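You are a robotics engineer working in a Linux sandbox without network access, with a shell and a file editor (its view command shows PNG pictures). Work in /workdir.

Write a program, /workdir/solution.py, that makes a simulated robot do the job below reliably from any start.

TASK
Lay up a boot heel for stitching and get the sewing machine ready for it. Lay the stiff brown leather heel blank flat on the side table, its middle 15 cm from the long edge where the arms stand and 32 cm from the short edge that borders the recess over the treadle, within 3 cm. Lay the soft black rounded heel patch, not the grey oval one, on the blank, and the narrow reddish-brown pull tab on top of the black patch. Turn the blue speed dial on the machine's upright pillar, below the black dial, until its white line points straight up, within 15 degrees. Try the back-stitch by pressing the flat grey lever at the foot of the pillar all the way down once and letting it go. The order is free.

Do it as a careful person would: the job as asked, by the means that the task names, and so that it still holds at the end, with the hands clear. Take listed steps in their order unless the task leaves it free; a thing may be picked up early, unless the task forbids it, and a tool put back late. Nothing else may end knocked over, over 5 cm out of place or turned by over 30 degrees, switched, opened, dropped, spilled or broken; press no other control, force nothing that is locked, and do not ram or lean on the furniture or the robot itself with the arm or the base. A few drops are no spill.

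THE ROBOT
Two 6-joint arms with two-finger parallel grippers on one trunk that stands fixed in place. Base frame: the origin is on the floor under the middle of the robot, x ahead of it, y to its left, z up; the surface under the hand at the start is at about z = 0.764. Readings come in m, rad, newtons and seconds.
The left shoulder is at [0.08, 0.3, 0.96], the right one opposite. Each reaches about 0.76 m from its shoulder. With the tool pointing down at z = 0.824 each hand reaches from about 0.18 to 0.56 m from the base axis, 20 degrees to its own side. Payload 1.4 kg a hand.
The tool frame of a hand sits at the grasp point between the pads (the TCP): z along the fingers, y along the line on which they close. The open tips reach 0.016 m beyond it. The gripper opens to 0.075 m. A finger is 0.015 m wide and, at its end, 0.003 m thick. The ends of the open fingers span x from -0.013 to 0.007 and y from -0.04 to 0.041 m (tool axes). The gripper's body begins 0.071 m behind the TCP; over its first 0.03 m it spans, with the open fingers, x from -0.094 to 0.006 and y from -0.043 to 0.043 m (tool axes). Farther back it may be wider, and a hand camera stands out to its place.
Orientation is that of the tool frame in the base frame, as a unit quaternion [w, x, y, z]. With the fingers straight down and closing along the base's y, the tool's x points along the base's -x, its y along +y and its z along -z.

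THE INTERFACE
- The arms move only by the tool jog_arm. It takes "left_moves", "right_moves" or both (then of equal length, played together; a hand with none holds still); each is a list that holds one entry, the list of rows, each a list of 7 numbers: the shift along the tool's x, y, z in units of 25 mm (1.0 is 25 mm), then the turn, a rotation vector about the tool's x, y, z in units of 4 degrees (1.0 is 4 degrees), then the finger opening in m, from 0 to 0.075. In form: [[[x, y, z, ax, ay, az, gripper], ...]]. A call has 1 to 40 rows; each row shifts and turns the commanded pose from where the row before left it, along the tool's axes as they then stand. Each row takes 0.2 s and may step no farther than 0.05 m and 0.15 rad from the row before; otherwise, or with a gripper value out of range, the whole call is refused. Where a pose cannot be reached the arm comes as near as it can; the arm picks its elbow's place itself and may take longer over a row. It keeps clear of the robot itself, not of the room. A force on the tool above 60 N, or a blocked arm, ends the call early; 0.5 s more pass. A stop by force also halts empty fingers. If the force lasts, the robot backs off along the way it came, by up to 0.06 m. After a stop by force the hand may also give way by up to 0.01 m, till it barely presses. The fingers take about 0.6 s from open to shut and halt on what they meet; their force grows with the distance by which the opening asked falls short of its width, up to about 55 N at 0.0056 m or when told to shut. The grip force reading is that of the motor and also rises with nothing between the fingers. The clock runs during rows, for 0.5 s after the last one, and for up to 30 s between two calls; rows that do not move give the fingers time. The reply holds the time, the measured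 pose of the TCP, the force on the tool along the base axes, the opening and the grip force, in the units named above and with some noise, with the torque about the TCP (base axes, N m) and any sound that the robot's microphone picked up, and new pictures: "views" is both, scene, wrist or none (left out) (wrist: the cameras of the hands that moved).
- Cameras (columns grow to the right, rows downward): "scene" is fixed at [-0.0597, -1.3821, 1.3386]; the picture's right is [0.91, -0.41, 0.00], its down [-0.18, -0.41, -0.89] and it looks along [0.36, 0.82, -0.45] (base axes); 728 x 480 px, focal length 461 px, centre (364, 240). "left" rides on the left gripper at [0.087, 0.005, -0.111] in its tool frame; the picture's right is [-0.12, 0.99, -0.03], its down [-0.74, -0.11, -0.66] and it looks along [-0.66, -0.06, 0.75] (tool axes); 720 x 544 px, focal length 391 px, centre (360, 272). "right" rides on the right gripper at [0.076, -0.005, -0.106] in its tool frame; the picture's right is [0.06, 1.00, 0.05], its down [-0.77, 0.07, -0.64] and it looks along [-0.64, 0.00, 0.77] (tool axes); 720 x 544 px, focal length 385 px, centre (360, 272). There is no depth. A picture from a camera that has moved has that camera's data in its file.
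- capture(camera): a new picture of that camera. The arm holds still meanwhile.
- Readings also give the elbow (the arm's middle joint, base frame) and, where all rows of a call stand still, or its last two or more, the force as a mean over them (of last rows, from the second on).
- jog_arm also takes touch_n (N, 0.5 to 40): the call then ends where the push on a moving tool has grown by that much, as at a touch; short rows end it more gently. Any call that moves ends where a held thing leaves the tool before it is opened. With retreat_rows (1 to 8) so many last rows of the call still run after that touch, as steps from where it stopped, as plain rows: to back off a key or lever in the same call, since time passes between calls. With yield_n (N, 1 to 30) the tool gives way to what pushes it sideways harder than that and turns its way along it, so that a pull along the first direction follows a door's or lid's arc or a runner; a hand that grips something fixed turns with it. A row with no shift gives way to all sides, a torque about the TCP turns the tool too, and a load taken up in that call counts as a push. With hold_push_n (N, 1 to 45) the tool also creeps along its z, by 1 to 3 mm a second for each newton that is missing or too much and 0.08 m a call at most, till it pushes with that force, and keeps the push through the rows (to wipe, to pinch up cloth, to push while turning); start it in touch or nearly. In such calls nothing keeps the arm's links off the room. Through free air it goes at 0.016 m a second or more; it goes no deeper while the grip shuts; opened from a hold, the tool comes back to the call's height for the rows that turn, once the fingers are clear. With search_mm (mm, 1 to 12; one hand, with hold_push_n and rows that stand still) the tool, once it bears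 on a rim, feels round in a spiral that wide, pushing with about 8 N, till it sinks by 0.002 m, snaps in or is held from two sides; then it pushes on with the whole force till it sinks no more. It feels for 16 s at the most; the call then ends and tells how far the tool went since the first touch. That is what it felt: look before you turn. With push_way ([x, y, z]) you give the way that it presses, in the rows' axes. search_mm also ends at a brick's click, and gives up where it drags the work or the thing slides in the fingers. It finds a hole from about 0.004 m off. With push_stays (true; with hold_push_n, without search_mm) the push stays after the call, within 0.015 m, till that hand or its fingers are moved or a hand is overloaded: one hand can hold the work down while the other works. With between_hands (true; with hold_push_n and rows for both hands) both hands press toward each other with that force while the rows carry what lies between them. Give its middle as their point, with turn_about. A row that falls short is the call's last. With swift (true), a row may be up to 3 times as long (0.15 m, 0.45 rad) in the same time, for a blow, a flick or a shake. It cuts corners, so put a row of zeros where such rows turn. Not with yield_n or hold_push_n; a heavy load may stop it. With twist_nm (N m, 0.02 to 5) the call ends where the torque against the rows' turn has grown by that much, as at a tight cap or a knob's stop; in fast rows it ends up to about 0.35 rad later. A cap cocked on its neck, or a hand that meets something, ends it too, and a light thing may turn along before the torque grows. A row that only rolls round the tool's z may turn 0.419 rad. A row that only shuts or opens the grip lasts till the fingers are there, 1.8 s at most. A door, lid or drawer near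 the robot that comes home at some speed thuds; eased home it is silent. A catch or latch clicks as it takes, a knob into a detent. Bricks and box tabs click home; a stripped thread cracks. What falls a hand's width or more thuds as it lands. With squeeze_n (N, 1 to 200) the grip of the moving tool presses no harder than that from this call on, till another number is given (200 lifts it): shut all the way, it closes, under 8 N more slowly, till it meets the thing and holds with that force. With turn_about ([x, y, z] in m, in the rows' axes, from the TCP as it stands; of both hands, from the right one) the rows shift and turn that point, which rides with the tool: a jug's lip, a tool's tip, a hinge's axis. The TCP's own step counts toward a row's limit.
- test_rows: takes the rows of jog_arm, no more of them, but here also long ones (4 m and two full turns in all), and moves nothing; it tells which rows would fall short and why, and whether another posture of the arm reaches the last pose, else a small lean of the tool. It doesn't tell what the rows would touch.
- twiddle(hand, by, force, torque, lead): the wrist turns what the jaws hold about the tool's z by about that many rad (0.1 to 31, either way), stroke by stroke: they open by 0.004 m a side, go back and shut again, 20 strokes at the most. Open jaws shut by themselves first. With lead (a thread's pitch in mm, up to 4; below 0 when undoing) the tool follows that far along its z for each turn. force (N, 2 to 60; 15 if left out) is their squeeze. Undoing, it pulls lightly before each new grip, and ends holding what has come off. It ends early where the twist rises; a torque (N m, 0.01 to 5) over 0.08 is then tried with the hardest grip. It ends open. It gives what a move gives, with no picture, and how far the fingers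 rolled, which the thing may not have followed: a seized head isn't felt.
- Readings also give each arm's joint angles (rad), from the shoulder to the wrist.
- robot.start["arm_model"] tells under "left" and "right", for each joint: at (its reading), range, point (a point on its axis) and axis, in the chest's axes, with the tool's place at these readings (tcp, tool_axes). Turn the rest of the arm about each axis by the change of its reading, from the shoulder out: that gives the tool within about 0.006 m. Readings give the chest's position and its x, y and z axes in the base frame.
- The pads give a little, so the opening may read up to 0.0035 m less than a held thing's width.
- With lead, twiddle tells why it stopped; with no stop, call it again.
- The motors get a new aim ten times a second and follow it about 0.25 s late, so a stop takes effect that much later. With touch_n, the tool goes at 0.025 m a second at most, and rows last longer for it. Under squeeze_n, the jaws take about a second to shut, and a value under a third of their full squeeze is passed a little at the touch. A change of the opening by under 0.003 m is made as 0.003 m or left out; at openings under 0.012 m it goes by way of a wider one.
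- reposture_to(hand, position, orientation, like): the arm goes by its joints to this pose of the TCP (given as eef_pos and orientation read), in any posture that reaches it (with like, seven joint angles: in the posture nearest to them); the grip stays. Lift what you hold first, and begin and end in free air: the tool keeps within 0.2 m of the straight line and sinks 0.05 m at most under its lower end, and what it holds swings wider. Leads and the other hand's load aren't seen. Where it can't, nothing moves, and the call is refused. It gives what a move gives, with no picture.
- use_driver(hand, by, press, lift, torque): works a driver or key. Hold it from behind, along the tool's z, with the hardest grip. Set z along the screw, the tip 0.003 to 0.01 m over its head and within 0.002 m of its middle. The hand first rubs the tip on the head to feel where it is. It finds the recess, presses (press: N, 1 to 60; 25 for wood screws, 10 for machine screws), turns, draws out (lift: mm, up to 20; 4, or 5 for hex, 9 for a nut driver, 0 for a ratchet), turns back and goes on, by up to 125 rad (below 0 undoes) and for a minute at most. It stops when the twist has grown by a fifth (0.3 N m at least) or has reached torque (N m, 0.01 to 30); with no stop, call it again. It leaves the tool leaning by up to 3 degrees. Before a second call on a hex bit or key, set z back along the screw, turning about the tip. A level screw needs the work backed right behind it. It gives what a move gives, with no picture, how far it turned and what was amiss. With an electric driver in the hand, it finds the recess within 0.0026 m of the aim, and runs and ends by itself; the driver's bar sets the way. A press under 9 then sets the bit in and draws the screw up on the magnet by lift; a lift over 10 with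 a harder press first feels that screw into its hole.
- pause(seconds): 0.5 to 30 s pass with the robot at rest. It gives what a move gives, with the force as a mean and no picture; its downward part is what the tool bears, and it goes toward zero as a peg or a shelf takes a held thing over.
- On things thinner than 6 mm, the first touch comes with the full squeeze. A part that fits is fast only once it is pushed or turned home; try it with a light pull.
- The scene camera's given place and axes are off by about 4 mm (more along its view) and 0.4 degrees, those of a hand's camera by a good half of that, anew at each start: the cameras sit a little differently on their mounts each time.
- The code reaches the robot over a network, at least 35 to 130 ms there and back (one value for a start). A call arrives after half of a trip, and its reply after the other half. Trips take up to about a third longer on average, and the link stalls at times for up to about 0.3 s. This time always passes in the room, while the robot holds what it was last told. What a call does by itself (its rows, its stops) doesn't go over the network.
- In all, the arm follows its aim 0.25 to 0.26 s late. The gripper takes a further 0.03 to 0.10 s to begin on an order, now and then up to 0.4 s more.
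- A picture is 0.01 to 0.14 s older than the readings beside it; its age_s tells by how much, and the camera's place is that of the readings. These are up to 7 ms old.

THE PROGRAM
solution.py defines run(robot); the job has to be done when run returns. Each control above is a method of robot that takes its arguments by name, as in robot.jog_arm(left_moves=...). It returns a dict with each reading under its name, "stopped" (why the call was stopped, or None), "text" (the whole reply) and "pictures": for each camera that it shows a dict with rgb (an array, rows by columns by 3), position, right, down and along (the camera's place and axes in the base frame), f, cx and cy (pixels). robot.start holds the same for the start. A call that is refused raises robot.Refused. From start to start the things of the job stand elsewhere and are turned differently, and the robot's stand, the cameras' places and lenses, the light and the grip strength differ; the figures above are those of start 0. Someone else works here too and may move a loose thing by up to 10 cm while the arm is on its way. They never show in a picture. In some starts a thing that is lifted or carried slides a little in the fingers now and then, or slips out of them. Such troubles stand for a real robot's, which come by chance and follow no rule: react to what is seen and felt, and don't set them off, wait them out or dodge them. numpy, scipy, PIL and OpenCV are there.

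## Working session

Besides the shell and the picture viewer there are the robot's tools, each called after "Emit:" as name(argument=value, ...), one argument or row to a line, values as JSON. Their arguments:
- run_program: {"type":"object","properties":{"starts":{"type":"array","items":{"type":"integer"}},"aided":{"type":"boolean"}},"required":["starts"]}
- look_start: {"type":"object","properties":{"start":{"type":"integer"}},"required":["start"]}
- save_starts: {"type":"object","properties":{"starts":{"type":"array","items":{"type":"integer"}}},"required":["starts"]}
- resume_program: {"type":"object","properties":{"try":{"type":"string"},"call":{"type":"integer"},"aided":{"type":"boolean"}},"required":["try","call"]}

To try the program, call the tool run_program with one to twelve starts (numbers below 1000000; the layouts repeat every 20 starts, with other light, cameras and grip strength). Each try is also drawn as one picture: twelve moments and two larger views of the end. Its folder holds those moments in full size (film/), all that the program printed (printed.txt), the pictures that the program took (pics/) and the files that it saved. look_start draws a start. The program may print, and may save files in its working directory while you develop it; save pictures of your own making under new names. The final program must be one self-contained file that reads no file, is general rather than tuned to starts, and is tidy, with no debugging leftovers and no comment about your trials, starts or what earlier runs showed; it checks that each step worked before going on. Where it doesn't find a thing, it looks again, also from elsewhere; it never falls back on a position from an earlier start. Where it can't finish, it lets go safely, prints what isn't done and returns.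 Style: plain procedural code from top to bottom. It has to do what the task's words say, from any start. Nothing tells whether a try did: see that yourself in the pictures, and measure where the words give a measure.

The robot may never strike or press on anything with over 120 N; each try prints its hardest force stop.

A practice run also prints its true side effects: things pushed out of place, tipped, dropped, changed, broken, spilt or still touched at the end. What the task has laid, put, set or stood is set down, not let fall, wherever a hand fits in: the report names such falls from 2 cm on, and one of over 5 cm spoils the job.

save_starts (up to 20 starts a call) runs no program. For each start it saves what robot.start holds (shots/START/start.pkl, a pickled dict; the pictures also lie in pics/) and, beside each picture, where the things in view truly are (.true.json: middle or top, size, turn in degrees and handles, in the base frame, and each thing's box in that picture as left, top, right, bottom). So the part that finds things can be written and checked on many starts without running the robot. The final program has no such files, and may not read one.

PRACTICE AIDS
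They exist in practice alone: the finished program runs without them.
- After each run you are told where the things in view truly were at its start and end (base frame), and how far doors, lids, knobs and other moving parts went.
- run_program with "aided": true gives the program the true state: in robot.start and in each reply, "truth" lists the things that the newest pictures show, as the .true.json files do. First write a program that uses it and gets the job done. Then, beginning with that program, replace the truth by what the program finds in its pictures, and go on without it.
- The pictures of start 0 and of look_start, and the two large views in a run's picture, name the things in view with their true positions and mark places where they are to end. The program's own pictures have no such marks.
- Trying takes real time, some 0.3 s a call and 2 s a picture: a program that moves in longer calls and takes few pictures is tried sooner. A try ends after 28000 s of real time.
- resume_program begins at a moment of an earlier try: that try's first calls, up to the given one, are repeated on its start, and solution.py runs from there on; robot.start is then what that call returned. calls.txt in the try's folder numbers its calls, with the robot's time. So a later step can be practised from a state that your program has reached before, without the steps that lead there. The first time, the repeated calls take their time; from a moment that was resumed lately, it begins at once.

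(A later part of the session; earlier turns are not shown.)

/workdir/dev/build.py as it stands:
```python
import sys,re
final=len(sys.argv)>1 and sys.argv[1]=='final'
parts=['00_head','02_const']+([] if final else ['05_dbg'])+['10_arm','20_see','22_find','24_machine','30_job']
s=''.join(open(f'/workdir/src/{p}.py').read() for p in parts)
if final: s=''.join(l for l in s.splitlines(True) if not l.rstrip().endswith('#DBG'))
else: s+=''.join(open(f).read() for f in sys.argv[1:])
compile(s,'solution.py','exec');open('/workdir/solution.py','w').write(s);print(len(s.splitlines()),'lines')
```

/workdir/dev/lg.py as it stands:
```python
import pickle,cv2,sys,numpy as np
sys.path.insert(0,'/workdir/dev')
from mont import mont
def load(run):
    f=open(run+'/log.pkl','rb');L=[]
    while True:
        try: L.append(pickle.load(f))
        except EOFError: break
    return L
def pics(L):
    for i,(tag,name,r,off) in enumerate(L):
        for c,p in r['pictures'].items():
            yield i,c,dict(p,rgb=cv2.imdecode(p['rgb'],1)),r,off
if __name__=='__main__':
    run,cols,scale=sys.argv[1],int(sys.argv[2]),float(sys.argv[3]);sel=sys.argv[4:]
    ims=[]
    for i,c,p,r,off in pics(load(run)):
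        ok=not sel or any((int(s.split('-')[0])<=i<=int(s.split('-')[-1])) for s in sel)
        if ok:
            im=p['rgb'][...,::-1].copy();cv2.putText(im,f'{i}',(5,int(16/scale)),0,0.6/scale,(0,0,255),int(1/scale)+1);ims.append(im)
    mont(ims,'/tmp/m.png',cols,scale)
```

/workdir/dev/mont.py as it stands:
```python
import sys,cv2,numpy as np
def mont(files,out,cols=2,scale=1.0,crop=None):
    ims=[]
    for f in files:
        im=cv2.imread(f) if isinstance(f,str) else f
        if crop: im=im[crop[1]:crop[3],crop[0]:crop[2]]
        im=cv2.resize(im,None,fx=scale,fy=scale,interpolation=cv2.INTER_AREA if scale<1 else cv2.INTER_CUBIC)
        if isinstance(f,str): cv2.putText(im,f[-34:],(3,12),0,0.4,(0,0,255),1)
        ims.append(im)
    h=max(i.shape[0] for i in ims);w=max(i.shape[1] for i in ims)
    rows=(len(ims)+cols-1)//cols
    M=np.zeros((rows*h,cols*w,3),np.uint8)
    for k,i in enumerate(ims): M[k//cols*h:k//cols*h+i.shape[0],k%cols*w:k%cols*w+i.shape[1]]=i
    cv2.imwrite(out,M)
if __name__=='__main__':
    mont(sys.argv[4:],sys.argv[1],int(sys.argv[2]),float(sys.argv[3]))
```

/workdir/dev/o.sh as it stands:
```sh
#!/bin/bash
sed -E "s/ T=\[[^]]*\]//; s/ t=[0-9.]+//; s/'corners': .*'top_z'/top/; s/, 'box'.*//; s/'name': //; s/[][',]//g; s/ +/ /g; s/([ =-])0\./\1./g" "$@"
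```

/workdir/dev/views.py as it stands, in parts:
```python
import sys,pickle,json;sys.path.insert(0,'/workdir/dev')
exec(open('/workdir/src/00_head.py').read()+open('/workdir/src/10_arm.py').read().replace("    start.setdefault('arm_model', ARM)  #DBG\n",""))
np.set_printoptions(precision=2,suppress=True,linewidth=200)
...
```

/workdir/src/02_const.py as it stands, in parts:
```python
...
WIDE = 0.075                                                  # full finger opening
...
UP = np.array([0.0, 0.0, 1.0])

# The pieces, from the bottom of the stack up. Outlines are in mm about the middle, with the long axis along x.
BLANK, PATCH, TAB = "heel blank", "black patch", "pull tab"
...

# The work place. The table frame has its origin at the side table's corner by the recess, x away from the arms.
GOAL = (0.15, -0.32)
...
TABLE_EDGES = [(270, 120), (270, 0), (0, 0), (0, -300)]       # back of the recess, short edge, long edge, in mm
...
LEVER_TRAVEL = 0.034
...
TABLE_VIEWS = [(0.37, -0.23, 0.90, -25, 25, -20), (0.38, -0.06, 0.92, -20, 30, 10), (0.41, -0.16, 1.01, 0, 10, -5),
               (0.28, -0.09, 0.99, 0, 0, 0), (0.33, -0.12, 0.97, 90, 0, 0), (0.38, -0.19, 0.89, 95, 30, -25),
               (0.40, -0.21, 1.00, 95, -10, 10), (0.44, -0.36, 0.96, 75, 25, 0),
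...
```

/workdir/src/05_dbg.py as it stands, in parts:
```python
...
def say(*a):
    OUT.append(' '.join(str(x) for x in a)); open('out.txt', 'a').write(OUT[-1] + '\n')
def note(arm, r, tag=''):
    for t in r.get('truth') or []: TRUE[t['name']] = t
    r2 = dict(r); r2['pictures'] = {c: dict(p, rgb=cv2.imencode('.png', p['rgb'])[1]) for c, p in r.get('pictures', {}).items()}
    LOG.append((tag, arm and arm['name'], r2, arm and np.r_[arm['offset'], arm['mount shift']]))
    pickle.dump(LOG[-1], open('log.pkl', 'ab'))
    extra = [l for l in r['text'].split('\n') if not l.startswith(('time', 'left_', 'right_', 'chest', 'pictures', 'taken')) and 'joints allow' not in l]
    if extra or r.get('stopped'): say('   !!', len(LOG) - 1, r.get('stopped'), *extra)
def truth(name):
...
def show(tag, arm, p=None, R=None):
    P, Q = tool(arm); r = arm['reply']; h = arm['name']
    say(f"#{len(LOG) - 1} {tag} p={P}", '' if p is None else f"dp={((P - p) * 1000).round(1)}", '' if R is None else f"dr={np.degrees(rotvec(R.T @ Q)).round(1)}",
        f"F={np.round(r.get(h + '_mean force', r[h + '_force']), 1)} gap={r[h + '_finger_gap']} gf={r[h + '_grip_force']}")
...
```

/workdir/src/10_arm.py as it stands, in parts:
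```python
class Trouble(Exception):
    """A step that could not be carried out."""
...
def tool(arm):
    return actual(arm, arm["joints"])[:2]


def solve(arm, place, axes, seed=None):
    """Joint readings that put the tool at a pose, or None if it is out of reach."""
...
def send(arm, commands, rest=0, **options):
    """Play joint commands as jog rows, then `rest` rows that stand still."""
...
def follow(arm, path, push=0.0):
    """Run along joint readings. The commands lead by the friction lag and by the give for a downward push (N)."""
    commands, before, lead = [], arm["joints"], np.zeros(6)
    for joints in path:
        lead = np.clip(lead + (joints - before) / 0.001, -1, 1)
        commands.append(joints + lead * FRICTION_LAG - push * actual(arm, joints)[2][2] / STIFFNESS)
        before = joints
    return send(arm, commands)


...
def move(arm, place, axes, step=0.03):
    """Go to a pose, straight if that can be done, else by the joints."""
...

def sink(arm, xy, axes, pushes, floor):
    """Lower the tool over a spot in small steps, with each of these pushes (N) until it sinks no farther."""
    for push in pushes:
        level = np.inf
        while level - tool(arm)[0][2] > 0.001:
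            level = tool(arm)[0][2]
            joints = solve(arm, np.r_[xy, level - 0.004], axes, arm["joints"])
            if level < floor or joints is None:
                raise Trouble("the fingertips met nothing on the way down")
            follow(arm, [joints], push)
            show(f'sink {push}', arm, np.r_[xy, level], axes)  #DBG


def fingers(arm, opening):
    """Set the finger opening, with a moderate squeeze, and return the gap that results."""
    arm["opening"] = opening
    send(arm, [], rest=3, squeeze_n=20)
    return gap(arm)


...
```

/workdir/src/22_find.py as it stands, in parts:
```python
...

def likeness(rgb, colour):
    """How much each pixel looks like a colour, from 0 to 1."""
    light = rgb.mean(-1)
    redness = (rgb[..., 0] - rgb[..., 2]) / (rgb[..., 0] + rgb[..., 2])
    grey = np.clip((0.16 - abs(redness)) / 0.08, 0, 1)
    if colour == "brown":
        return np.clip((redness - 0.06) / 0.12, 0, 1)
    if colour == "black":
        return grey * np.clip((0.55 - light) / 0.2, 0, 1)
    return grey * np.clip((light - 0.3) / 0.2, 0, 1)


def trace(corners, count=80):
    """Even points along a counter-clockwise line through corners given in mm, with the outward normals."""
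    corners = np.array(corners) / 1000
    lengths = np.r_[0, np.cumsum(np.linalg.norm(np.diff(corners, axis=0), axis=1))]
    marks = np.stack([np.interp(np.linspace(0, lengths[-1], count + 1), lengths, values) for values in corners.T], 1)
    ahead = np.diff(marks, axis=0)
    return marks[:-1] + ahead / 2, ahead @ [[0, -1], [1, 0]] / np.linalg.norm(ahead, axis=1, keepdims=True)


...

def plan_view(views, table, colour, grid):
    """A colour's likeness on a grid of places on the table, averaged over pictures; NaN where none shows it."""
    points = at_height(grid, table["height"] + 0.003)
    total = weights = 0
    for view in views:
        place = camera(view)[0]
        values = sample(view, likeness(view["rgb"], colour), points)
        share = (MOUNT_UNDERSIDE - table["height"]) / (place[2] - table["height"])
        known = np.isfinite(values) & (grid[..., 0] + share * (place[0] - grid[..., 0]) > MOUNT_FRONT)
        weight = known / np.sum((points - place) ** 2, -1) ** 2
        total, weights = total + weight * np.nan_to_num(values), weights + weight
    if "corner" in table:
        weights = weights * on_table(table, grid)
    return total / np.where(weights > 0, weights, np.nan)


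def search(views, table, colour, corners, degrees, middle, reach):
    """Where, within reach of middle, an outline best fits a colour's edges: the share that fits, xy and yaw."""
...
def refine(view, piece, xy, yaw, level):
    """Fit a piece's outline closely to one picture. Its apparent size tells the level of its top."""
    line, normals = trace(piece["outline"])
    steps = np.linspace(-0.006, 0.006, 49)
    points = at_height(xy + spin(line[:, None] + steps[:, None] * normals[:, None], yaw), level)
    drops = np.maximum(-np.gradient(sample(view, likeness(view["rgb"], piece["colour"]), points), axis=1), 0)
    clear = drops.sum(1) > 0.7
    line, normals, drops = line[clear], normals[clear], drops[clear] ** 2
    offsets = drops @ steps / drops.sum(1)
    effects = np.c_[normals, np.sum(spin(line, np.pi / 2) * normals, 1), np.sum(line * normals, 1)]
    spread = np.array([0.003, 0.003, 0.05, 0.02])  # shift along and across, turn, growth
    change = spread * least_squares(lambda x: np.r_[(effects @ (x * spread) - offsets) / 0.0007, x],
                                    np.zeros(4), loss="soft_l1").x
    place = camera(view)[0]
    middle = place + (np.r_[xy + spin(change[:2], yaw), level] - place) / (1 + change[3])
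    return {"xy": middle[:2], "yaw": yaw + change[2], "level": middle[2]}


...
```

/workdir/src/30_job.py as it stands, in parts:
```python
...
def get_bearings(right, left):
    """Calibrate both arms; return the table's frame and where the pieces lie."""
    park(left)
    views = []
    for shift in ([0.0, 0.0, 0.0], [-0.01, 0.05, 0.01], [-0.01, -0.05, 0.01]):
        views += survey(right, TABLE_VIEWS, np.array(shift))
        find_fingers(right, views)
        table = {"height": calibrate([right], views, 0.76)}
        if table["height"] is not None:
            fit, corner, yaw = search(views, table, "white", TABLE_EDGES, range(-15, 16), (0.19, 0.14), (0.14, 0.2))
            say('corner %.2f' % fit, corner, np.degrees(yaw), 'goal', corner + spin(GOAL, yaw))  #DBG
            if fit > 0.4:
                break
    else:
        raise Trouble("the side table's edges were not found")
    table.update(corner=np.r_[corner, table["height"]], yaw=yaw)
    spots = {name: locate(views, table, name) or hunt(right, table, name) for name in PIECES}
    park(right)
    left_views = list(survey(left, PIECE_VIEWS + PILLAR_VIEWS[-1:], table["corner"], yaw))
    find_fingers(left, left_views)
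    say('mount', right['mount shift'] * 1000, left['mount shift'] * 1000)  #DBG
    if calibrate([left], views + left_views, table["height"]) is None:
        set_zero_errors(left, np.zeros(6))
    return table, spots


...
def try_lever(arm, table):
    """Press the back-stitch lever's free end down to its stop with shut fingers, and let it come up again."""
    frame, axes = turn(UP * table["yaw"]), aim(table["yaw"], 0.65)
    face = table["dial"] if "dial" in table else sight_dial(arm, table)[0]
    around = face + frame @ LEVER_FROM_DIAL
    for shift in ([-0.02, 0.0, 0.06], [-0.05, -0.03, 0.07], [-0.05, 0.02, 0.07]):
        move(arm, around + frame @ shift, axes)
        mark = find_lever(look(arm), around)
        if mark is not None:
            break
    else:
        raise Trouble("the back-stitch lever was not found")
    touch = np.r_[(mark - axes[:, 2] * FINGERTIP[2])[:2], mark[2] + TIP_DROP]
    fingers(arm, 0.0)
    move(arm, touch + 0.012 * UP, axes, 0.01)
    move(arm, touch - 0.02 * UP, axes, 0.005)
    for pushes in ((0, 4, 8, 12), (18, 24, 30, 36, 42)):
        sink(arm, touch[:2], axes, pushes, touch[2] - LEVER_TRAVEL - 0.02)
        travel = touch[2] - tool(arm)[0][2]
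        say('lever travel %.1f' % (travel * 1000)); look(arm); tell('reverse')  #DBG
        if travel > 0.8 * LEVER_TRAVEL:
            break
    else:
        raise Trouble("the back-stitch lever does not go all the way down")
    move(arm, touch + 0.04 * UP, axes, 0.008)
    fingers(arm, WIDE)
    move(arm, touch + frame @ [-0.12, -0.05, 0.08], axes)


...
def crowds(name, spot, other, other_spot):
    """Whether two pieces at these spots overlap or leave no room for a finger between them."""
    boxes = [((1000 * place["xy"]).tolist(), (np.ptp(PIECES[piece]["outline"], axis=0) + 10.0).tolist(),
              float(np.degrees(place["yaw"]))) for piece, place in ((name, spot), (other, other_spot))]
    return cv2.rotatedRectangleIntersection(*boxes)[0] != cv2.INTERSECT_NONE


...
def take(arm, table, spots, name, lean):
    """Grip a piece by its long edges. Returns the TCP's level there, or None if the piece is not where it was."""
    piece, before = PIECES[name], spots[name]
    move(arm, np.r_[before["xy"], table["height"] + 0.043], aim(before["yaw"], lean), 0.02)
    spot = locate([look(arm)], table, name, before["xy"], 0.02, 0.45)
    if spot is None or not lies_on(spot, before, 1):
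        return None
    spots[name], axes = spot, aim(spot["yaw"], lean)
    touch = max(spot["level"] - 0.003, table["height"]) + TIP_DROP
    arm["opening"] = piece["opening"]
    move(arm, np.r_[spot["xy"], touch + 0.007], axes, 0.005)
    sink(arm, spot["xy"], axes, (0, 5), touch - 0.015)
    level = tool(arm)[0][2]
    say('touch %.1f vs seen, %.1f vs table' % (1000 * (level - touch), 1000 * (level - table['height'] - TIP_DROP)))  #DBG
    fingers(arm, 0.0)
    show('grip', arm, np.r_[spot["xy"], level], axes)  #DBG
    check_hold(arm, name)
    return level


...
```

```bash
cd /workdir; dev/o.sh runs/010_start204/out.txt | sed -E 's/ dr=.* F=/ F=/; s/ gf=.*//; s/ gap=.07[45][0-9]?//' | cut -c1-150
```

```text
 !! 3 None 
 !! 5 None 
 !! 7 None 
 !! 9 None 
 !! 11 None 
 view out of reach (0.38 -.19 .89 95 30 -25)
 !! 13 None 
 !! 15 None 
 !! 17 None 
calibrate 6 4 2 worst 1.3 -. .1 .3 1.5 -.9 -.1 z .7594
corner .83 .146 .182 1.0 goal .3016 -.1353
 found heel blank fit .88 .438 .08 .0 level 3.0 err -3. 5. .0
 found black patch fit .93 .48 .006 .0 level 3.0 err -3. 4. 
 found pull tab fit .93 .494 -.206 -180.0 level 3.0 err . 2. 
 !! 20 None 
 !! 22 None 
 !! 24 None 
 !! 26 None 
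 !! 28 None 
mount -1.014 3.5448 -3.3179 -.2201 1.8642 1.2828
calibrate 9 7 5 2 worst 2.7 .5 .7 . -3. 2.5 2.3 z .7610
 !! 30 None 
dial 434.3951 -11.0152 177.6875 fit .018 angle 55.0 centroid 54.8
#31 move p=.5288 .1778 .9343 dp=-1.7 .1 -2.8 F=-4.5 3.3 3.
 !! 32 None 
dial 432.2963 -14.4982 177.2039 fit .035 angle 53.3 centroid 51.3
 true speed centre=.584 .178 .938 now=55.0
#33 move p=.5705 .1744 .9379 dp=-1.1 .4 -.4 F=-3.9 2. 1.1 gap=.05
#34 grip p=.5721 .1759 .9377 F=-2.9 .7 1.1 gap=.0256
#35 move p=.5723 .1777 .9376 dp= .8 1.8 -.6 F= 2.4 -1.2 2.8 gap=.0256
#37 move p=.5378 .1739 .9341 dp=-.7 -.4 -2.5 F= 3.4 .4 -1.9 gap=.0496
#39 move p=.5277 .1748 .9367 dp=-.8 .6 .1 F=-.5 1.3 -.2
 !! 40 None 
dial 429.9331 -14.1992 175.6984 fit .026 angle -3.1 centroid -2.5
 true speed centre=.584 .178 .938 now=-3.4
 !! 42 None 
lever contrast 2.05 3.5 3. . 
#44 move p=.5204 .3058 .8722 dp=-2.3 .4 -1.3 F=-7.4 -2. -.1 gap=.0
#45 move p=.5288 .3045 .858 dp= 6.1 -.8 16.4 F=-3.3 .7 7.2 gap=.0
#46 sink 0 p=.5288 .3041 .8599 dp= 6.1 -1.2 1.9 F=-4.1 -.3 .7 gap=.0
#47 sink 4 p=.5281 .3059 .8592 dp= 5.4 .6 -.7 F= 3.6 -.3 5.5 gap=.0
#48 sink 8 p=.5269 .3052 .8557 dp= 4.2 -.2 -3.4 F=-3. .1 7.3 gap=.0
#49 sink 8 p=.5268 .3048 .8518 dp= 4.1 -.5 -3.9 F=-3.1 -1.1 7.9 gap=.0
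#50 sink 8 p=.5271 .3055 .8494 dp= 4.4 .1 -2.4 F= 1.2 -.2 9.6 gap=.0
#51 sink 8 p=.527 .3045 .8489 dp= 4.3 -.8 -.5 F=-1.4 1.3 8.5 gap=.0
#52 sink 12 p=.5254 .3059 .8437 dp= 2.7 .6 -5.2 F= 1.3 . 11.2 gap=.0
#53 sink 12 p=.5255 .3043 .8392 dp= 2.8 -1.1 -4.6 F=-2.4 -.7 11.6 gap=.0
#54 sink 12 p=.5252 .3058 .8359 dp= 2.5 .5 -3.2 F=-3.1 -.9 12.9 gap=.0
#55 sink 12 p=.525 .304 .8339 dp= 2.3 -1.4 -2.1 F=-1.3 .3 13.4 gap=.0
#56 sink 12 p=.5258 .3049 .8331 dp= 3.1 -.4 -.7 F=-.4 .5 14.3 gap=.0
lever travel 28.5
 !! 57 None 
 true reverse centre=.549 .233 .828 now=10.2
#58 move p=.5215 .3049 .8977 dp=-1.2 -.4 -3.9 F=-.6 .9 -3.6 gap=.0
== 0 heel blank -> .3016 -.1353 None left lean 6
 !! 63 None 
 found heel blank fit .98 .4403 .0737 .8 level 5.2 err -.7 -1.3 .0
#64 move p=.4405 .074 .788 dp=.2 .3 2. F=-3.5 2.9 .4
#65 sink 0 p=.4404 .0749 .7834 dp= .1 1.2 -4.6 F= 2.2 -1.2 1.6
#66 sink 0 p=.4406 .0734 .7787 dp= .3 -.4 -4.7 F=-6.3 4. .8
#67 sink 0 p=.4415 .074 .7791 dp=1.2 .3 .4 F= 5.7 -2.7 4.2
#68 sink 5 p=.4412 .0738 .7786 dp= .9 .1 -.5 F= 6.8 -2.9 8.9
touch -.5 vs seen 1.7 vs table
#69 grip p=.4411 .0739 .7782 dp= .8 .1 -.4 F=.1 .6 7.9 gap=.0642
#70 move p=.4386 .0757 .7876 dp=-2.5 1.8 -5. F= 1.1 .6 -1.6 gap=.0641
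 !! 71 stopped in row 13 (left hand): the held thing left the tool; the commanded pose is now the measured one stopped in row 13 (left hand): the held
TROUBLE the left arm stopped: stopped in row 13 (left hand): the held thing left the tool; the commanded pose is now the measured one
#73 move p= .3512 -.046 .8472 dp=-1.9 1.4 -4.2 F= .4 .2 -1.9
#74 resync p= .3517 -.0451 .847 dp= .5 .9 -.2 F= 2. -.9 -.5
 !! 77 None 
 found heel blank fit .87 .3717 -.0177 2.8 level 7.1 err -4.3 3.3 2.0
== 1 black patch -> .3717 -.0177 heel blank right lean 21
 !! 79 None 
 found black patch fit .92 .4785 .0063 1.3 level 6.9 err -4.5 4.3 
#80 move p=.4763 .0088 .7911 dp=-2.2 2.4 3.3 F=-3.9 -3.8 1.2
#81 sink 0 p=.4761 .0085 .7892 dp=-2.3 2.1 -1.9 F=-6.3 -4.6 .7
#82 sink 0 p=.4789 .0107 .7898 dp=.5 4.4 .5 F=.3 .1 1.2
#83 sink 5 p=.4724 .007 .7803 dp=-6. .7 -9.5 F=4.3 3.6 5.1
#84 sink 5 p=.4727 .0072 .7798 dp=-5.8 .9 -.4 F=-4.9 -2.4 7.3
touch -.9 vs seen 3.0 vs table
#85 grip p=.4738 .01 .7794 dp=-4.7 3.7 -.4 F=-3. -1.8 6.9 gap=.0086
#86 move p=.47 .0109 .793 dp=-3.7 .9 -2.9 F=-.6 -1.4 -2.4 gap=.0088
#87 move p= .3683 -.0169 .7949 dp=-3.4 .8 -.9 F= 3.7 2.7 -1.4 gap=.0088
 !! 88 None 
 found heel blank fit .73 .3722 -.0167 2.7 level 7.7 err -3.8 4.3 2.0
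#89 move p= .3711 -.016 .7904 dp=-.9 1.2 1.6 F=-3. -2. 1. gap=.0088
#95 move p= .3704 -.0178 .8067 dp=-1.6 -.6 -1.1 F=-.2 .1 -2.6
 !! 98 None 
 not found heel blank fit .43 .3744 -.0198 4
 found black patch fit .88 .377 -.0166 2.1 level 10.9 err -3. 2.4 
 !! 100 None 
 not found heel blank fit .47 .3704 -.0198 4
 !! 102 None 
 not found heel blank fit .28 .3784 -.0198 4
 !! 104 None 
 !! 106 None 
 !! 108 None 
 !! 110 None 
 !! 112 None 
 !! 114 None 
 !! 116 None 
 !! 118 None 
 !! 120 None 
 not found heel blank fit .46 .596 .028 -88
 !! 122 None 
 !! 124 None 
 !! 126 None 
 !! 128 None 
 !! 130 None 
 view out of reach (0.38 -.19 .89 95 30 -25)
 !! 132 None 
 !! 134 None 
 !! 136 None 
 not found heel blank fit .48 .596 .026 -88
TROUBLE the heel blank is nowhere to be seen
#138 move p= .3824 -.4262 .9751 dp=-.3 1.6 1. F=-.2 .2 -2.4
#139 resync p= .3828 -.4264 .9753 dp= .4 -.2 .2 F=.4 1.4 .8
#141 move p=.3269 .4178 .976 dp=-2. -1.4 -1.4 F=-2.2 -.5 -3.5
#142 resync p=.3276 .418 .9766 dp=.7 .3 .6 F=3.3 1. 1.3
== 0 heel blank -> .3016 -.1353 None right lean 3
 !! 144 None 
 not found heel blank fit .39 .3737 -.0177 4
 !! 147 None 
 not found heel blank fit .37 .3755 -.0179 4
 found black patch fit .86 .3763 -.0148 2.4 level 11.9 err -3.7 4.2 
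 !! 149 None 
 not found heel blank fit .48 .3715 -.0199 4
 !! 151 None 
 not found heel blank fit .27 .3795 -.0199 4
 !! 153 None 
 !! 155 None 
 !! 157 None 
 !! 159 None 
 !! 161 None 
 !! 163 None 
 !! 165 None 
 !! 167 None 
 !! 169 None 
 not found heel blank fit .46 .596 .028 -88
 !! 171 None 
 !! 173 None 
 !! 175 None 
 !! 177 None 
 !! 179 None 
 view out of reach (0.38 -.19 .89 95 30 -25)
 !! 181 None 
 !! 183 None 
 !! 185 None 
 not found heel blank fit .49 .374 -.018 4
TROUBLE the heel blank is nowhere to be seen
#187 move p= .3801 -.431 .97 dp=-.6 1.5 -.9 F= .7 2.4 -4.3
#188 resync p= .3801 -.431 .97 dp=. . . F=.2 .5 .
#190 move p=.3277 .4193 .9778 dp=-1.5 -1.1 -1.3 F=-.3 -.8 -1.9
#191 resync p=.3282 .4195 .9782 dp=.5 .2 .4 F= .1 -.8 -.4
```

```bash
cd /workdir && python3 dev/lg.py runs/010_start204 4 0.5 40 57 88 98
```

```text
(no output)
```

View /tmp/m.png

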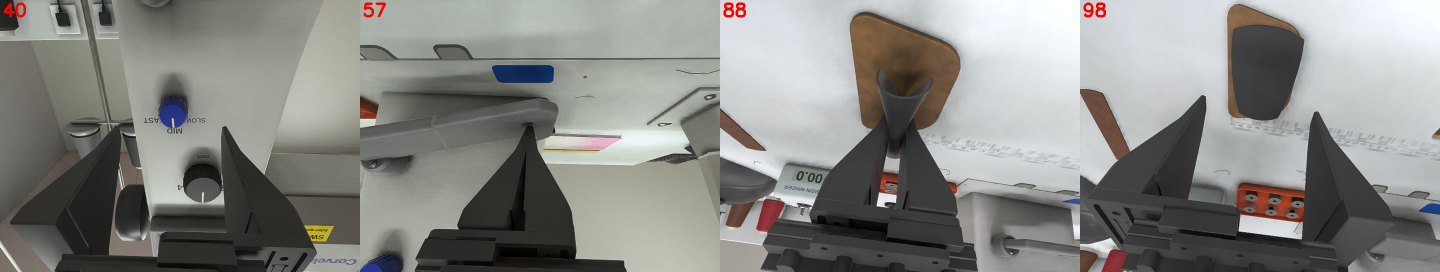

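```bash
cd /workdir && python3 - <<'E'
def sub(f,a,b):
    s=open('/workdir/src/'+f).read();assert a in s,a;open('/workdir/src/'+f,'w').write(s.replace(a,b))
s=open('/workdir/src/22_find.py').read()
a=s.index('def likeness');b=s.index('def trace')
sub('22_find.py',s[a:b],'''def likeness(rgb, colours):
    """How much each pixel looks like the colours, from 0 to 1; they are given as {name: weight}."""
    red, green, blue = cv2.split(rgb)
    light, redness = rgb.mean(2), (red - blue) / (red + blue)
    grey = np.clip((0.16 - abs(redness)) / 0.08, 0, 1)
    shares = {"brown": np.clip((redness - 0.06) / 0.12, 0, 1) * np.clip((green / red - 0.45) / 0.1, 0, 1),
              "black": grey * np.clip((0.55 - light) / 0.2, 0, 1),
              "white": grey * np.clip((light - 0.3) / 0.2, 0, 1)}
    return sum(weight * shares[colour] for colour, weight in colours.items())


''')
s=open('/workdir/src/22_find.py').read().replace('table, colour,','table, colours,').replace('piece["colour"]','piece["colours"]');open('/workdir/src/22_find.py','w').write(s)
s=open('/workdir/src/02_const.py').read()
a=s.index('# The pieces, from');b=s.index('# The work place')
sub('02_const.py',s[a:b],'''# The pieces, from the bottom of the stack up: outline in mm about the middle, the share of it that a picture must
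# show, the finger opening to take it, the gap while it is held, and how high it is carried and let go.
BLANK, PATCH, TAB = "heel blank", "black patch", "pull tab"
PIECES = {
    BLANK: {"outline": [(-48, -32.5), (48, -32.5), (55, -29), (57.5, -22), (48, 18), (39, 28), (28, 32.5),
                        (-28, 32.5), (-39, 28), (-48, 18), (-57.5, -22), (-55, -29), (-48, -32.5)],
            "colours": {"brown": 1.0, "black": 0.55},  # the patch may cover it up to its edge
            "least fit": 0.5, "opening": WIDE, "held": (0.058, 0.069), "lift": 0.016, "lay": 0.001},
    PATCH: {"outline": [(-50, 0), (-48, -16), (-43.5, -29.5), (-20, -31), (12, -28), (43, -21.5), (49, -9), (49, 9),
                        (43, 21.5), (12, 28), (-20, 31), (-43.5, 29.5), (-48, 16), (-50, 0)],
            "colours": {"black": 1.0},
            "least fit": 0.5, "opening": WIDE, "held": (0.002, 0.03), "lift": 0.017, "lay": 0.009},
    TAB: {"outline": [(-65, 0), (-62, -13.5), (62, -13.5), (65, 0), (62, 13.5), (-62, 13.5), (-65, 0)],
          "colours": {"brown": 1.0},
          "least fit": 0.58, "opening": 0.045, "held": (0.002, 0.03), "lift": 0.027, "lay": 0.011},
}

''')
sub('02_const.py','(0.38, -0.19, 0.89, 95, 30, -25)','(0.38, -0.19, 0.88, 90, 28, -24)')
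sub('30_job.py','''            fit, corner, yaw = search(views, table, "white", TABLE_EDGES, range(-15, 16), (0.19, 0.14), (0.14, 0.2))''','''            fit, corner, yaw = search(views, table, {"white": 1.0}, TABLE_EDGES, range(-15, 16),
                                      (0.19, 0.14), (0.14, 0.2))''')
s=open('/workdir/src/30_job.py').read()
a=s.index('    move(arm, touch - 0.02 * UP');b=s.index('    move(arm, touch + 0.04 * UP')
sub('30_job.py',s[a:b],'''    move(arm, touch - 0.004 * UP, axes, 0.005)
    travels = []
    for push in range(5, 51, 5):  # the spring gives way to each rise of the push; the stop does not
        sink(arm, touch[:2], axes, push, touch[2] - LEVER_TRAVEL - 0.025)
        travels.append(touch[2] - tool(arm)[0][2])
        say('lever push', push, 'travel %.1f' % (travels[-1] * 1000), (tool(arm)[0] - touch)[:2] * 1000, arm['reply']['left_force'])  #DBG
        if len(travels) > 2 and travels[-1] - travels[-3] < 0.003 and travels[-1] > 0.8 * LEVER_TRAVEL:
            break
    else:
        raise Trouble("the back-stitch lever does not go all the way down")
''')
sub('30_job.py','''    move(arm, np.r_[spot["xy"], touch + 0.007], axes, 0.005)
    sink(arm, spot["xy"], axes, (0, 5), touch - 0.015)
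''','''    move(arm, np.r_[spot["xy"], touch + 0.012], axes, 0.005)
    move(arm, np.r_[spot["xy"], touch - 0.003], axes, 0.003)
    sink(arm, spot["xy"], axes, 4, touch - 0.015)
''')
sub('30_job.py','axis=0) + 10.0)','axis=0) + [-6.0, 9.0])')
s=open('/workdir/src/10_arm.py').read()
a=s.index('def sink');b=s.index('def fingers')
sub('10_arm.py',s[a:b],'''def sink(arm, xy, axes, push, floor):
    """Lower the tool over a spot in small steps, pushing with so many N, until it sinks no farther."""
    level = np.inf
    while level - tool(arm)[0][2] > 0.001:
        level = tool(arm)[0][2]
        joints = solve(arm, np.r_[xy, level - 0.004], axes, arm["joints"])
        if level < floor or joints is None:
            raise Trouble("the fingertips met nothing on the way down")
        follow(arm, [joints], push)
    if push < 5: show(f'sink {push}', arm, np.r_[xy, level], axes)  #DBG


''')
sub('10_arm.py','''    return send(arm, commands)
''','''    before = arm['joints']  #DBG
    send(arm, commands)
    if not push: pickle.dump((lead, arm['joints'] - arm['command'], arm['joints'], arm['name'], path[-1] - before, len(path), arm['reply'][arm['name'] + '_force'], tool(arm)[0]), open('lag.pkl', 'ab'))  #DBG
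''')
sub('05_dbg.py',"if not l.startswith(","if l and not l.startswith(")
sub('05_dbg.py',"r.get('stopped'), *extra","*extra")
E
cat > dev/o.sh <<'E'
#!/bin/bash
sed -E "s/[][',]//g; s/ +/ /g; s/([ =-])0\./\1./g; s/ dr=.* F=/ F=/; s/ gf=.*//; s/ gap=.07[45][0-9]?//; s/([0-9]\.[0-9])[0-9]+/\1/g" "$@" | cut -c1-170
E
python3 dev/build.py
```

```text
938 lines
```

Emit:
run_program(
  starts=[204,216,202],
  aided=true,
)

```text
start 204: the program crashed; ended at 28 s after 19 calls; force stops 0; side effects: reverse lever was not taken as far as it goes; picture: runs/011_start204/film.png
truly, at the start (base frame, m): speed dial middle [0.584, 0.178, 0.938], turned to 55.0 degrees (shut -60.0, open 60.0); reverse lever middle [0.549, 0.234, 0.84], turned to -0.0 degrees (shut 0.0, open 14.0); flat heel counter blank middle [0.441, 0.075, 0.765], turned 0.0 degrees; front of the side table top [0.281, -0.539, 0.763], turned -90.0 degrees; black heel patch middle [0.483, 0.002, 0.764], its own corners [[0.439, 0.031, 0.764], [0.44, -0.028, 0.764], [0.526, -0.02, 0.764], [0.526, 0.024, 0.764]], 100% lying open; brown pull tab middle [0.494, -0.208, 0.764], its own corners [[0.432, -0.195, 0.764], [0.432, -0.222, 0.764], [0.557, -0.221, 0.764], [0.557, -0.194, 0.764]], 100% lying open; grey toe patch middle [0.256, -0.42, 0.764], its own corners [[0.21, -0.391, 0.764], [0.216, -0.457, 0.764], [0.3, -0.438, 0.764], [0.296, -0.393, 0.764]], 100% lying open; stitch length dial middle [0.583, 0.208, 1.023], turned to 0.0 degrees (shut -60.0, open 60.0); boot buckle middle [0.634, -0.388, 0.825], turned -53.0 degrees; spare boot upper middle [0.698, -0.423, 0.791], its own corners [[0.443, -0.377, 0.768], [0.454, -0.625, 0.764], [0.952, -0.478, 0.764], [0.825,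 -0.276, 0.764]], 93% lying open; green winder key middle [0.621, -0.082, 0.822], slid to -0.0 (shut 0.0, open 0.002); boot buckle middle [0.714, -0.339, 0.829], turned -69.0 degrees; power switch middle [0.567, 0.164, 1.126], turned to 12.0 degrees (shut -12.0, open 12.0); black bobbin middle [0.587, 0.069, 0.772], turned -89.0 degrees; empty bobbin middle [0.629, 0.07, 0.772], turned -89.0 degrees; grey bobbin middle [0.588, 0.031, 0.772], turned -89.0 degrees
truly, at the end (base frame, m): speed dial middle [0.584, 0.178, 0.938], turned to 55.0 degrees (shut -60.0, open 60.0); reverse lever middle [0.549, 0.234, 0.84], turned to -0.0 degrees (shut 0.0, open 14.0); flat heel counter blank middle [0.441, 0.075, 0.765], turned 0.0 degrees; front of the side table top [0.281, -0.539, 0.763], turned -90.0 degrees; black heel patch middle [0.483, 0.002, 0.764], its own corners [[0.439, 0.031, 0.764], [0.44, -0.028, 0.764], [0.526, -0.02, 0.764], [0.526, 0.024, 0.764]], 100% lying open; brown pull tab middle [0.494, -0.208, 0.764], its own corners [[0.432, -0.195, 0.764], [0.432, -0.222, 0.764], [0.557, -0.221, 0.764], [0.557, -0.194, 0.764]], 100% lying open; boot buckle middle [0.634, -0.388, 0.825], turned -53.0 degrees; grey toe patch middle [0.256, -0.42, 0.764], its own corners [[0.21, -0.391, 0.764], [0.216, -0.457, 0.764], [0.3, -0.438, 0.764], [0.296, -0.393, 0.764]], 100% lying open; spare boot upper middle [0.698, -0.423, 0.791], its own corners [[0.443, -0.377, 0.768], [0.454, -0.625, 0.764], [0.952, -0.478, 0.764], [0.825, -0.276, 0.764]], 93% lying open; boot buckle middle [0.714, -0.339, 0.829], turned -69.0 degrees; stitch length dial middle [0.583, 0.208, 1.023], turned to 0.0 degrees (shut -60.0, open 60.0); black buckle strap middle [0.527, -0.688, 0.764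], its own corners [[0.447, -0.674, 0.764], [0.447, -0.703, 0.764], [0.608, -0.7, 0.764], [0.608, -0.674, 0.764]], 100% lying open; green winder key middle [0.621, -0.082, 0.822], slid to -0.0 (shut 0.0, open 0.002); boot upper at the machine middle [0.59, 0.674, 0.781], its own corners [[0.358, 0.726, 0.709], [0.356, 0.475, 0.722], [0.842, 0.614, 0.768], [0.717, 0.819, 0.764]], 93% lying open; power switch middle [0.567, 0.164, 1.126], turned to 12.0 degrees (shut -12.0, open 12.0); red bobbin middle [0.589, -0.007, 0.772], turned -89.0 degrees
truly, parts that move: speed dial turns from -60 (shut) to 60 (open) degrees: 55 at the start, 55 to 55 on the way, 55 at the end; reverse lever turns from 0 (shut) to 14 (open) degrees: -0 at the start, -0 to -0 on the way, -0 at the end; stitch length dial turns from -60 (shut) to 60 (open) degrees: 0 at the start, 0 to 0 on the way, 0 at the end; green winder key slides from 0 (shut) to 2 (open) mm: -0 at the start, -0 to -0 on the way, -0 at the end; power switch turns from -12 (shut) to 12 (open) degrees: 12 at the start, 12 to 12 on the way, 12 at the end; winder spindle turns from 0 (shut) to 360 (open) degrees: 0 at the start, 0 to 0 on the way, 0 at the end; handwheel turns from 0 (shut) to 360 (open) degrees: 0 at the start, 0 to 0 on the way, 0 at the end; hook cover turns from 0 (shut) to 120 (open) degrees: -0 at the start, -0 to -0 on the way, -0 at the end
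Traceback (most recent call last):
  File "solution.py", line 928, in run
    found, bearings = attempt(get_bearings, [right, left], 2)
                      ~~~~~~~^^^^^^^^^^^^^^^^^^^^^^^^^^^^^^^^
  File "solution.py", line 912, in attempt
    return True, step(*arms, *arguments)
                 ~~~~^^^^^^^^^^^^^^^^^^^
  File "solution.py", line 632, in get_bearings
    fit, corner, yaw = search(views, table, {"white": 1.0}, TABLE_EDGES, range(-15, 16),
                       ~~~~~~^^^^^^^^^^^^^^^^^^^^^^^^^^^^^^^^^^^^^^^^^^^^^^^^^^^^^^^^^^^
  File "solution.py", line 521, in search
    plan = cv2.GaussianBlur(plan_view(views, table, colours, grid), (5, 5), 1.5)
                            ~~~~~~~~~^^^^^^^^^^^^^^^^^^^^^^^^^^^^^
  File "solution.py", line 504, in plan_view
    values = sample(view, likeness(view["rgb"], colour), points)
                                                ^^^^^^
NameError: name 'colour' is not defined. Did you mean: 'colours'?

start 216: the program crashed; ended at 27 s after 19 calls; force stops 0; side effects: reverse lever was not taken as far as it goes; picture: runs/011_start216/film.png
truly, at the start (base frame, m): speed dial middle [0.596, 0.153, 0.932], turned to 55.0 degrees (shut -60.0, open 60.0); reverse lever middle [0.561, 0.209, 0.834], turned to -0.0 degrees (shut 0.0, open 14.0); flat heel counter blank middle [0.216, -0.018, 0.759], turned 1.0 degrees; front of the side table top [0.297, -0.565, 0.757], turned -89.0 degrees; black heel patch middle [0.496, -0.023, 0.758], its own corners [[0.452, 0.006, 0.758], [0.453, -0.053, 0.758], [0.54, -0.044, 0.758], [0.539, -0.001, 0.758]], 100% lying open; brown pull tab middle [0.508, -0.233, 0.758], its own corners [[0.446, -0.22, 0.758], [0.446, -0.247, 0.758], [0.571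, -0.246, 0.758], [0.571, -0.219, 0.758]], 100% lying open; grey toe patch middle [0.271, -0.446, 0.758], its own corners [[0.225, -0.417, 0.758], [0.232, -0.483, 0.758], [0.316, -0.464, 0.758], [0.311, -0.419, 0.758]], 100% lying open; stitch length dial middle [0.595, 0.183, 1.017], turned to 0.0 degrees (shut -60.0, open 60.0); boot buckle middle [0.649, -0.413, 0.819], turned -53.0 degrees; green winder key middle [0.635, -0.106, 0.816], slid to -0.0 (shut 0.0, open 0.002); hook cover middle [0.636, 0.506, 0.922], turned to -0.0 degrees (shut 0.0, open 120.0); boot buckle middle [0.729, -0.362, 0.823], turned -69.0 degrees; spare boot upper middle [0.713, -0.447, 0.785], its own corners [[0.459, -0.402, 0.763], [0.471, -0.65, 0.759], [0.968, -0.501, 0.758], [0.839, -0.299, 0.758]], 93% lying open; roller foot middle [0.624, 0.559, 0.954], turned to -0.0 degrees (shut 0.0, open 360.0); presser bar middle [0.629, 0.553, 0.984], slid to -0.0 (shut 0.0, open 0.012); knee lifter middle [0.544, 0.27, 0.557], turned to -0.0 degrees (shut 0.0, open 14.0)
truly, at the end (base frame, m): reverse lever middle [0.561, 0.209, 0.834], turned to -0.0 degrees (shut 0.0, open 14.0); flat heel counter blank middle [0.216, -0.018, 0.759], turned 1.0 degrees; front of the side table top [0.297, -0.565, 0.757], turned -89.0 degrees; black heel patch middle [0.496, -0.023, 0.758], its own corners [[0.452, 0.006, 0.758], [0.453, -0.053, 0.758], [0.54, -0.044, 0.758], [0.539, -0.001, 0.758]], 100% lying open; brown pull tab middle [0.508, -0.233, 0.758], its own corners [[0.446, -0.22, 0.758], [0.446, -0.247, 0.758], [0.571, -0.246, 0.758], [0.571, -0.219, 0.758]], 100% lying open; grey toe patch middle [0.271, -0.446, 0.758], its own corners [[0.225, -0.417, 0.758], [0.232, -0.483, 0.758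], [0.316, -0.464, 0.758], [0.311, -0.419, 0.758]], 100% lying open; boot buckle middle [0.649, -0.413, 0.819], turned -53.0 degrees; spare boot upper middle [0.713, -0.447, 0.785], its own corners [[0.459, -0.402, 0.763], [0.471, -0.65, 0.759], [0.968, -0.501, 0.758], [0.839, -0.299, 0.758]], 93% lying open; boot buckle middle [0.729, -0.362, 0.823], turned -69.0 degrees; hook cover middle [0.636, 0.506, 0.922], turned to -0.0 degrees (shut 0.0, open 120.0); winder spindle middle [0.648, -0.166, 0.819], turned to 0.0 degrees (shut 0.0, open 360.0); roller foot middle [0.624, 0.559, 0.954], turned to -0.0 degrees (shut 0.0, open 360.0); presser bar middle [0.629, 0.553, 0.984], slid to -0.0 (shut 0.0, open 0.012); green winder key middle [0.635, -0.106, 0.816], slid to -0.0 (shut 0.0, open 0.002); boot buckle middle [0.533, 0.685, 0.809], turned -55.0 degrees; boot upper at the machine middle [0.6, 0.65, 0.775], its own corners [[0.368, 0.701, 0.703], [0.367, 0.45, 0.717], [0.852, 0.591, 0.762], [0.726, 0.796, 0.758]], 93% lying open
truly, parts that move: speed dial turns from -60 (shut) to 60 (open) degrees: 55 at the start, 55 to 55 on the way, 55 at the end; reverse lever turns from 0 (shut) to 14 (open) degrees: -0 at the start, -0 to -0 on the way, -0 at the end; stitch length dial turns from -60 (shut) to 60 (open) degrees: 0 at the start, 0 to 0 on the way, 0 at the end; green winder key slides from 0 (shut) to 2 (open) mm: -0 at the start, -0 to -0 on the way, -0 at the end; hook cover turns from 0 (shut) to 120 (open) degrees: -0 at the start, -0 to -0 on the way, -0 at the end; roller foot turns from 0 (shut) to 360 (open) degrees: -0 at the start, -0 to -0 on the way, -0 at the end; presser bar slides from 0 (shut) to 12 (open) mm: -0 at the start, -0 to -0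 on the way, -0 at the end; knee lifter turns from 0 (shut) to 14 (open) degrees: -0 at the start, -0 to -0 on the way, -0 at the end
Traceback (most recent call last):
  File "solution.py", line 928, in run
    found, bearings = attempt(get_bearings, [right, left], 2)
                      ~~~~~~~^^^^^^^^^^^^^^^^^^^^^^^^^^^^^^^^
  File "solution.py", line 912, in attempt
    return True, step(*arms, *arguments)
                 ~~~~^^^^^^^^^^^^^^^^^^^
  File "solution.py", line 632, in get_bearings
    fit, corner, yaw = search(views, table, {"white": 1.0}, TABLE_EDGES, range(-15, 16),
                       ~~~~~~^^^^^^^^^^^^^^^^^^^^^^^^^^^^^^^^^^^^^^^^^^^^^^^^^^^^^^^^^^^
  File "solution.py", line 521, in search
    plan = cv2.GaussianBlur(plan_view(views, table, colours, grid), (5, 5), 1.5)
                            ~~~~~~~~~^^^^^^^^^^^^^^^^^^^^^^^^^^^^^
  File "solution.py", line 504, in plan_view
    values = sample(view, likeness(view["rgb"], colour), points)
                                                ^^^^^^
NameError: name 'colour' is not defined. Did you mean: 'colours'?

start 202: the program crashed; ended at 28 s after 19 calls; force stops 0; side effects: reverse lever was not taken as far as it goes; picture: runs/011_start202/film.png
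truly, at the start (base frame, m): speed dial middle [0.609, 0.238, 0.944], turned to 55.0 degrees (shut -60.0, open 60.0); reverse lever middle [0.569, 0.291, 0.845], turned to -0.0 degrees (shut 0.0, open 14.0); flat heel counter blank middle [0.366, -0.071, 0.77], turned 6.0 degrees; front of the side table top [0.379, -0.505, 0.768], turned -84.0 degrees; black heel patch middle [0.526, 0.053, 0.769], its own corners [[0.48, 0.078, 0.769], [0.486, 0.019, 0.769], [0.571, 0.036, 0.769], [0.567, 0.079, 0.769]], 100% lying open; brown pull tab middle [0.558, -0.155, 0.769], its own corners [[0.494, -0.148, 0.769], [0.497, -0.175, 0.769], [0.622, -0.161, 0.769], [0.619, -0.135, 0.769]], 100% lying open; grey toe patch middle [0.342, -0.389, 0.769], its own corners [[0.293, -0.364, 0.769], [0.306, -0.43, 0.769], [0.388, -0.403, 0.769], [0.379, -0.359, 0.769]], 100% lying open; stitch length dial middle [0.605, 0.268, 1.028], turned to 0.0 degrees (shut -60.0, open 60.0); boot buckle middle [0.715, -0.32, 0.831], turned -48.0 degrees; power switch middle [0.593, 0.223, 1.131], turned to 12.0 degrees (shut -12.0, open 12.0); red bobbin dish middle [0.65, 0.083, 0.775], turned -70.0 degrees; knee lifter middle [0.546, 0.35, 0.568], turned to -0.0 degrees (shut 0.0, open 14.0); empty bobbin middle [0.669, 0.09, 0.777], turned -70.0 degrees; red bobbin middle [0.643, 0.04, 0.777], turned -70.0 degrees; winder spindle middle [0.69, -0.075, 0.83], turned to 0.0 degrees (shut 0.0, open 360.0); spare boot upper middle [0.782, -0.348, 0.796], its own corners [[0.524, -0.328, 0.774], [0.56, -0.574, 0.77], [1.04, -0.378, 0.77], [0.894, -0.189, 0.769]], 93% lying open
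truly, at the end (base frame, m): speed dial middle [0.609, 0.238, 0.944], turned to 55.0 degrees (shut -60.0, open 60.0); reverse lever middle [0.569, 0.291, 0.845], turned to -0.0 degrees (shut 0.0, open 14.0); flat heel counter blank middle [0.366, -0.071, 0.77], turned 6.0 degrees; front of the side table top [0.379, -0.505, 0.768], turned -84.0 degrees; black heel patch middle [0.526, 0.053, 0.769], its own corners [[0.48, 0.078, 0.769], [0.486, 0.019, 0.769], [0.571, 0.036, 0.769], [0.567, 0.079, 0.769]], 100% lying open; brown pull tab middle [0.558, -0.155, 0.769], its own corners [[0.494, -0.148, 0.769], [0.497, -0.175, 0.769], [0.622, -0.161, 0.769], [0.619, -0.135, 0.769]], 100% lying open; grey toe patch middle [0.342, -0.389, 0.769], its own corners [[0.293, -0.364, 0.769], [0.306, -0.43, 0.769], [0.388, -0.403, 0.769], [0.379, -0.359, 0.769]], 100% lying open; boot buckle middle [0.715, -0.32, 0.831], turned -48.0 degrees; stitch length dial middle [0.605, 0.268, 1.028], turned to 0.0 degrees (shut -60.0, open 60.0); spare boot upper middle [0.782, -0.348, 0.796], its own corners [[0.524, -0.328, 0.774], [0.56, -0.574, 0.77], [1.04, -0.378, 0.77], [0.894, -0.189, 0.769]], 93% lying open; black buckle strap middle [0.639, -0.629, 0.769], its own corners [[0.557, -0.623, 0.769], [0.56, -0.651, 0.769], [0.72, -0.633, 0.769], [0.717, -0.607, 0.769]], 100% lying open; power switch middle [0.593, 0.223, 1.131], turned to 12.0 degrees (shut -12.0, open 12.0); boot buckle middle [0.789, -0.263, 0.834], turned -64.0 degrees; winder spindle middle [0.69, -0.075, 0.83], turned to 0.0 degrees (shut 0.0, open 360.0); tan test scrap middle [0.618, -0.721, 0.769], its own corners [[0.572, -0.685, 0.769], [0.572, -0.758, 0.769], [0.664, -0.753, 0.769], [0.664, -0.69, 0.769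]], 100% lying open; boot upper at the machine middle [0.566, 0.733, 0.786], its own corners [[0.33, 0.762, 0.714], [0.353, 0.512, 0.728], [0.822, 0.698, 0.773], [0.678, 0.89, 0.769]], 93% lying open
truly, parts that move: speed dial turns from -60 (shut) to 60 (open) degrees: 55 at the start, 55 to 55 on the way, 55 at the end; reverse lever turns from 0 (shut) to 14 (open) degrees: -0 at the start, -0 to -0 on the way, -0 at the end; stitch length dial turns from -60 (shut) to 60 (open) degrees: 0 at the start, 0 to 0 on the way, 0 at the end; power switch turns from -12 (shut) to 12 (open) degrees: 12 at the start, 12 to 12 on the way, 12 at the end; knee lifter turns from 0 (shut) to 14 (open) degrees: -0 at the start, -0 to -0 on the way, -0 at the end; winder spindle turns from 0 (shut) to 360 (open) degrees: 0 at the start, 0 to 0 on the way, 0 at the end; green winder key slides from 0 (shut) to 2 (open) mm: -0 at the start, -0 to -0 on the way, -0 at the end; hook cover turns from 0 (shut) to 120 (open) degrees: -0 at the start, -0 to -0 on the way, -0 at the end
Traceback (most recent call last):
  File "solution.py", line 928, in run
    found, bearings = attempt(get_bearings, [right, left], 2)
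                      ~~~~~~~^^^^^^^^^^^^^^^^^^^^^^^^^^^^^^^^
  File "solution.py", line 912, in attempt
    return True, step(*arms, *arguments)
                 ~~~~^^^^^^^^^^^^^^^^^^^
  File "solution.py", line 632, in get_bearings
    fit, corner, yaw = search(views, table, {"white": 1.0}, TABLE_EDGES, range(-15, 16),
                       ~~~~~~^^^^^^^^^^^^^^^^^^^^^^^^^^^^^^^^^^^^^^^^^^^^^^^^^^^^^^^^^^^
  File "solution.py", line 521, in search
    plan = cv2.GaussianBlur(plan_view(views, table, colours, grid), (5, 5), 1.5)
                            ~~~~~~~~~^^^^^^^^^^^^^^^^^^^^^^^^^^^^^
  File "solution.py", line 504, in plan_view
    values = sample(view, likeness(view["rgb"], colour), points)
                                                ^^^^^^
NameError: name 'colour' is not defined. Did you mean: 'colours'?
```

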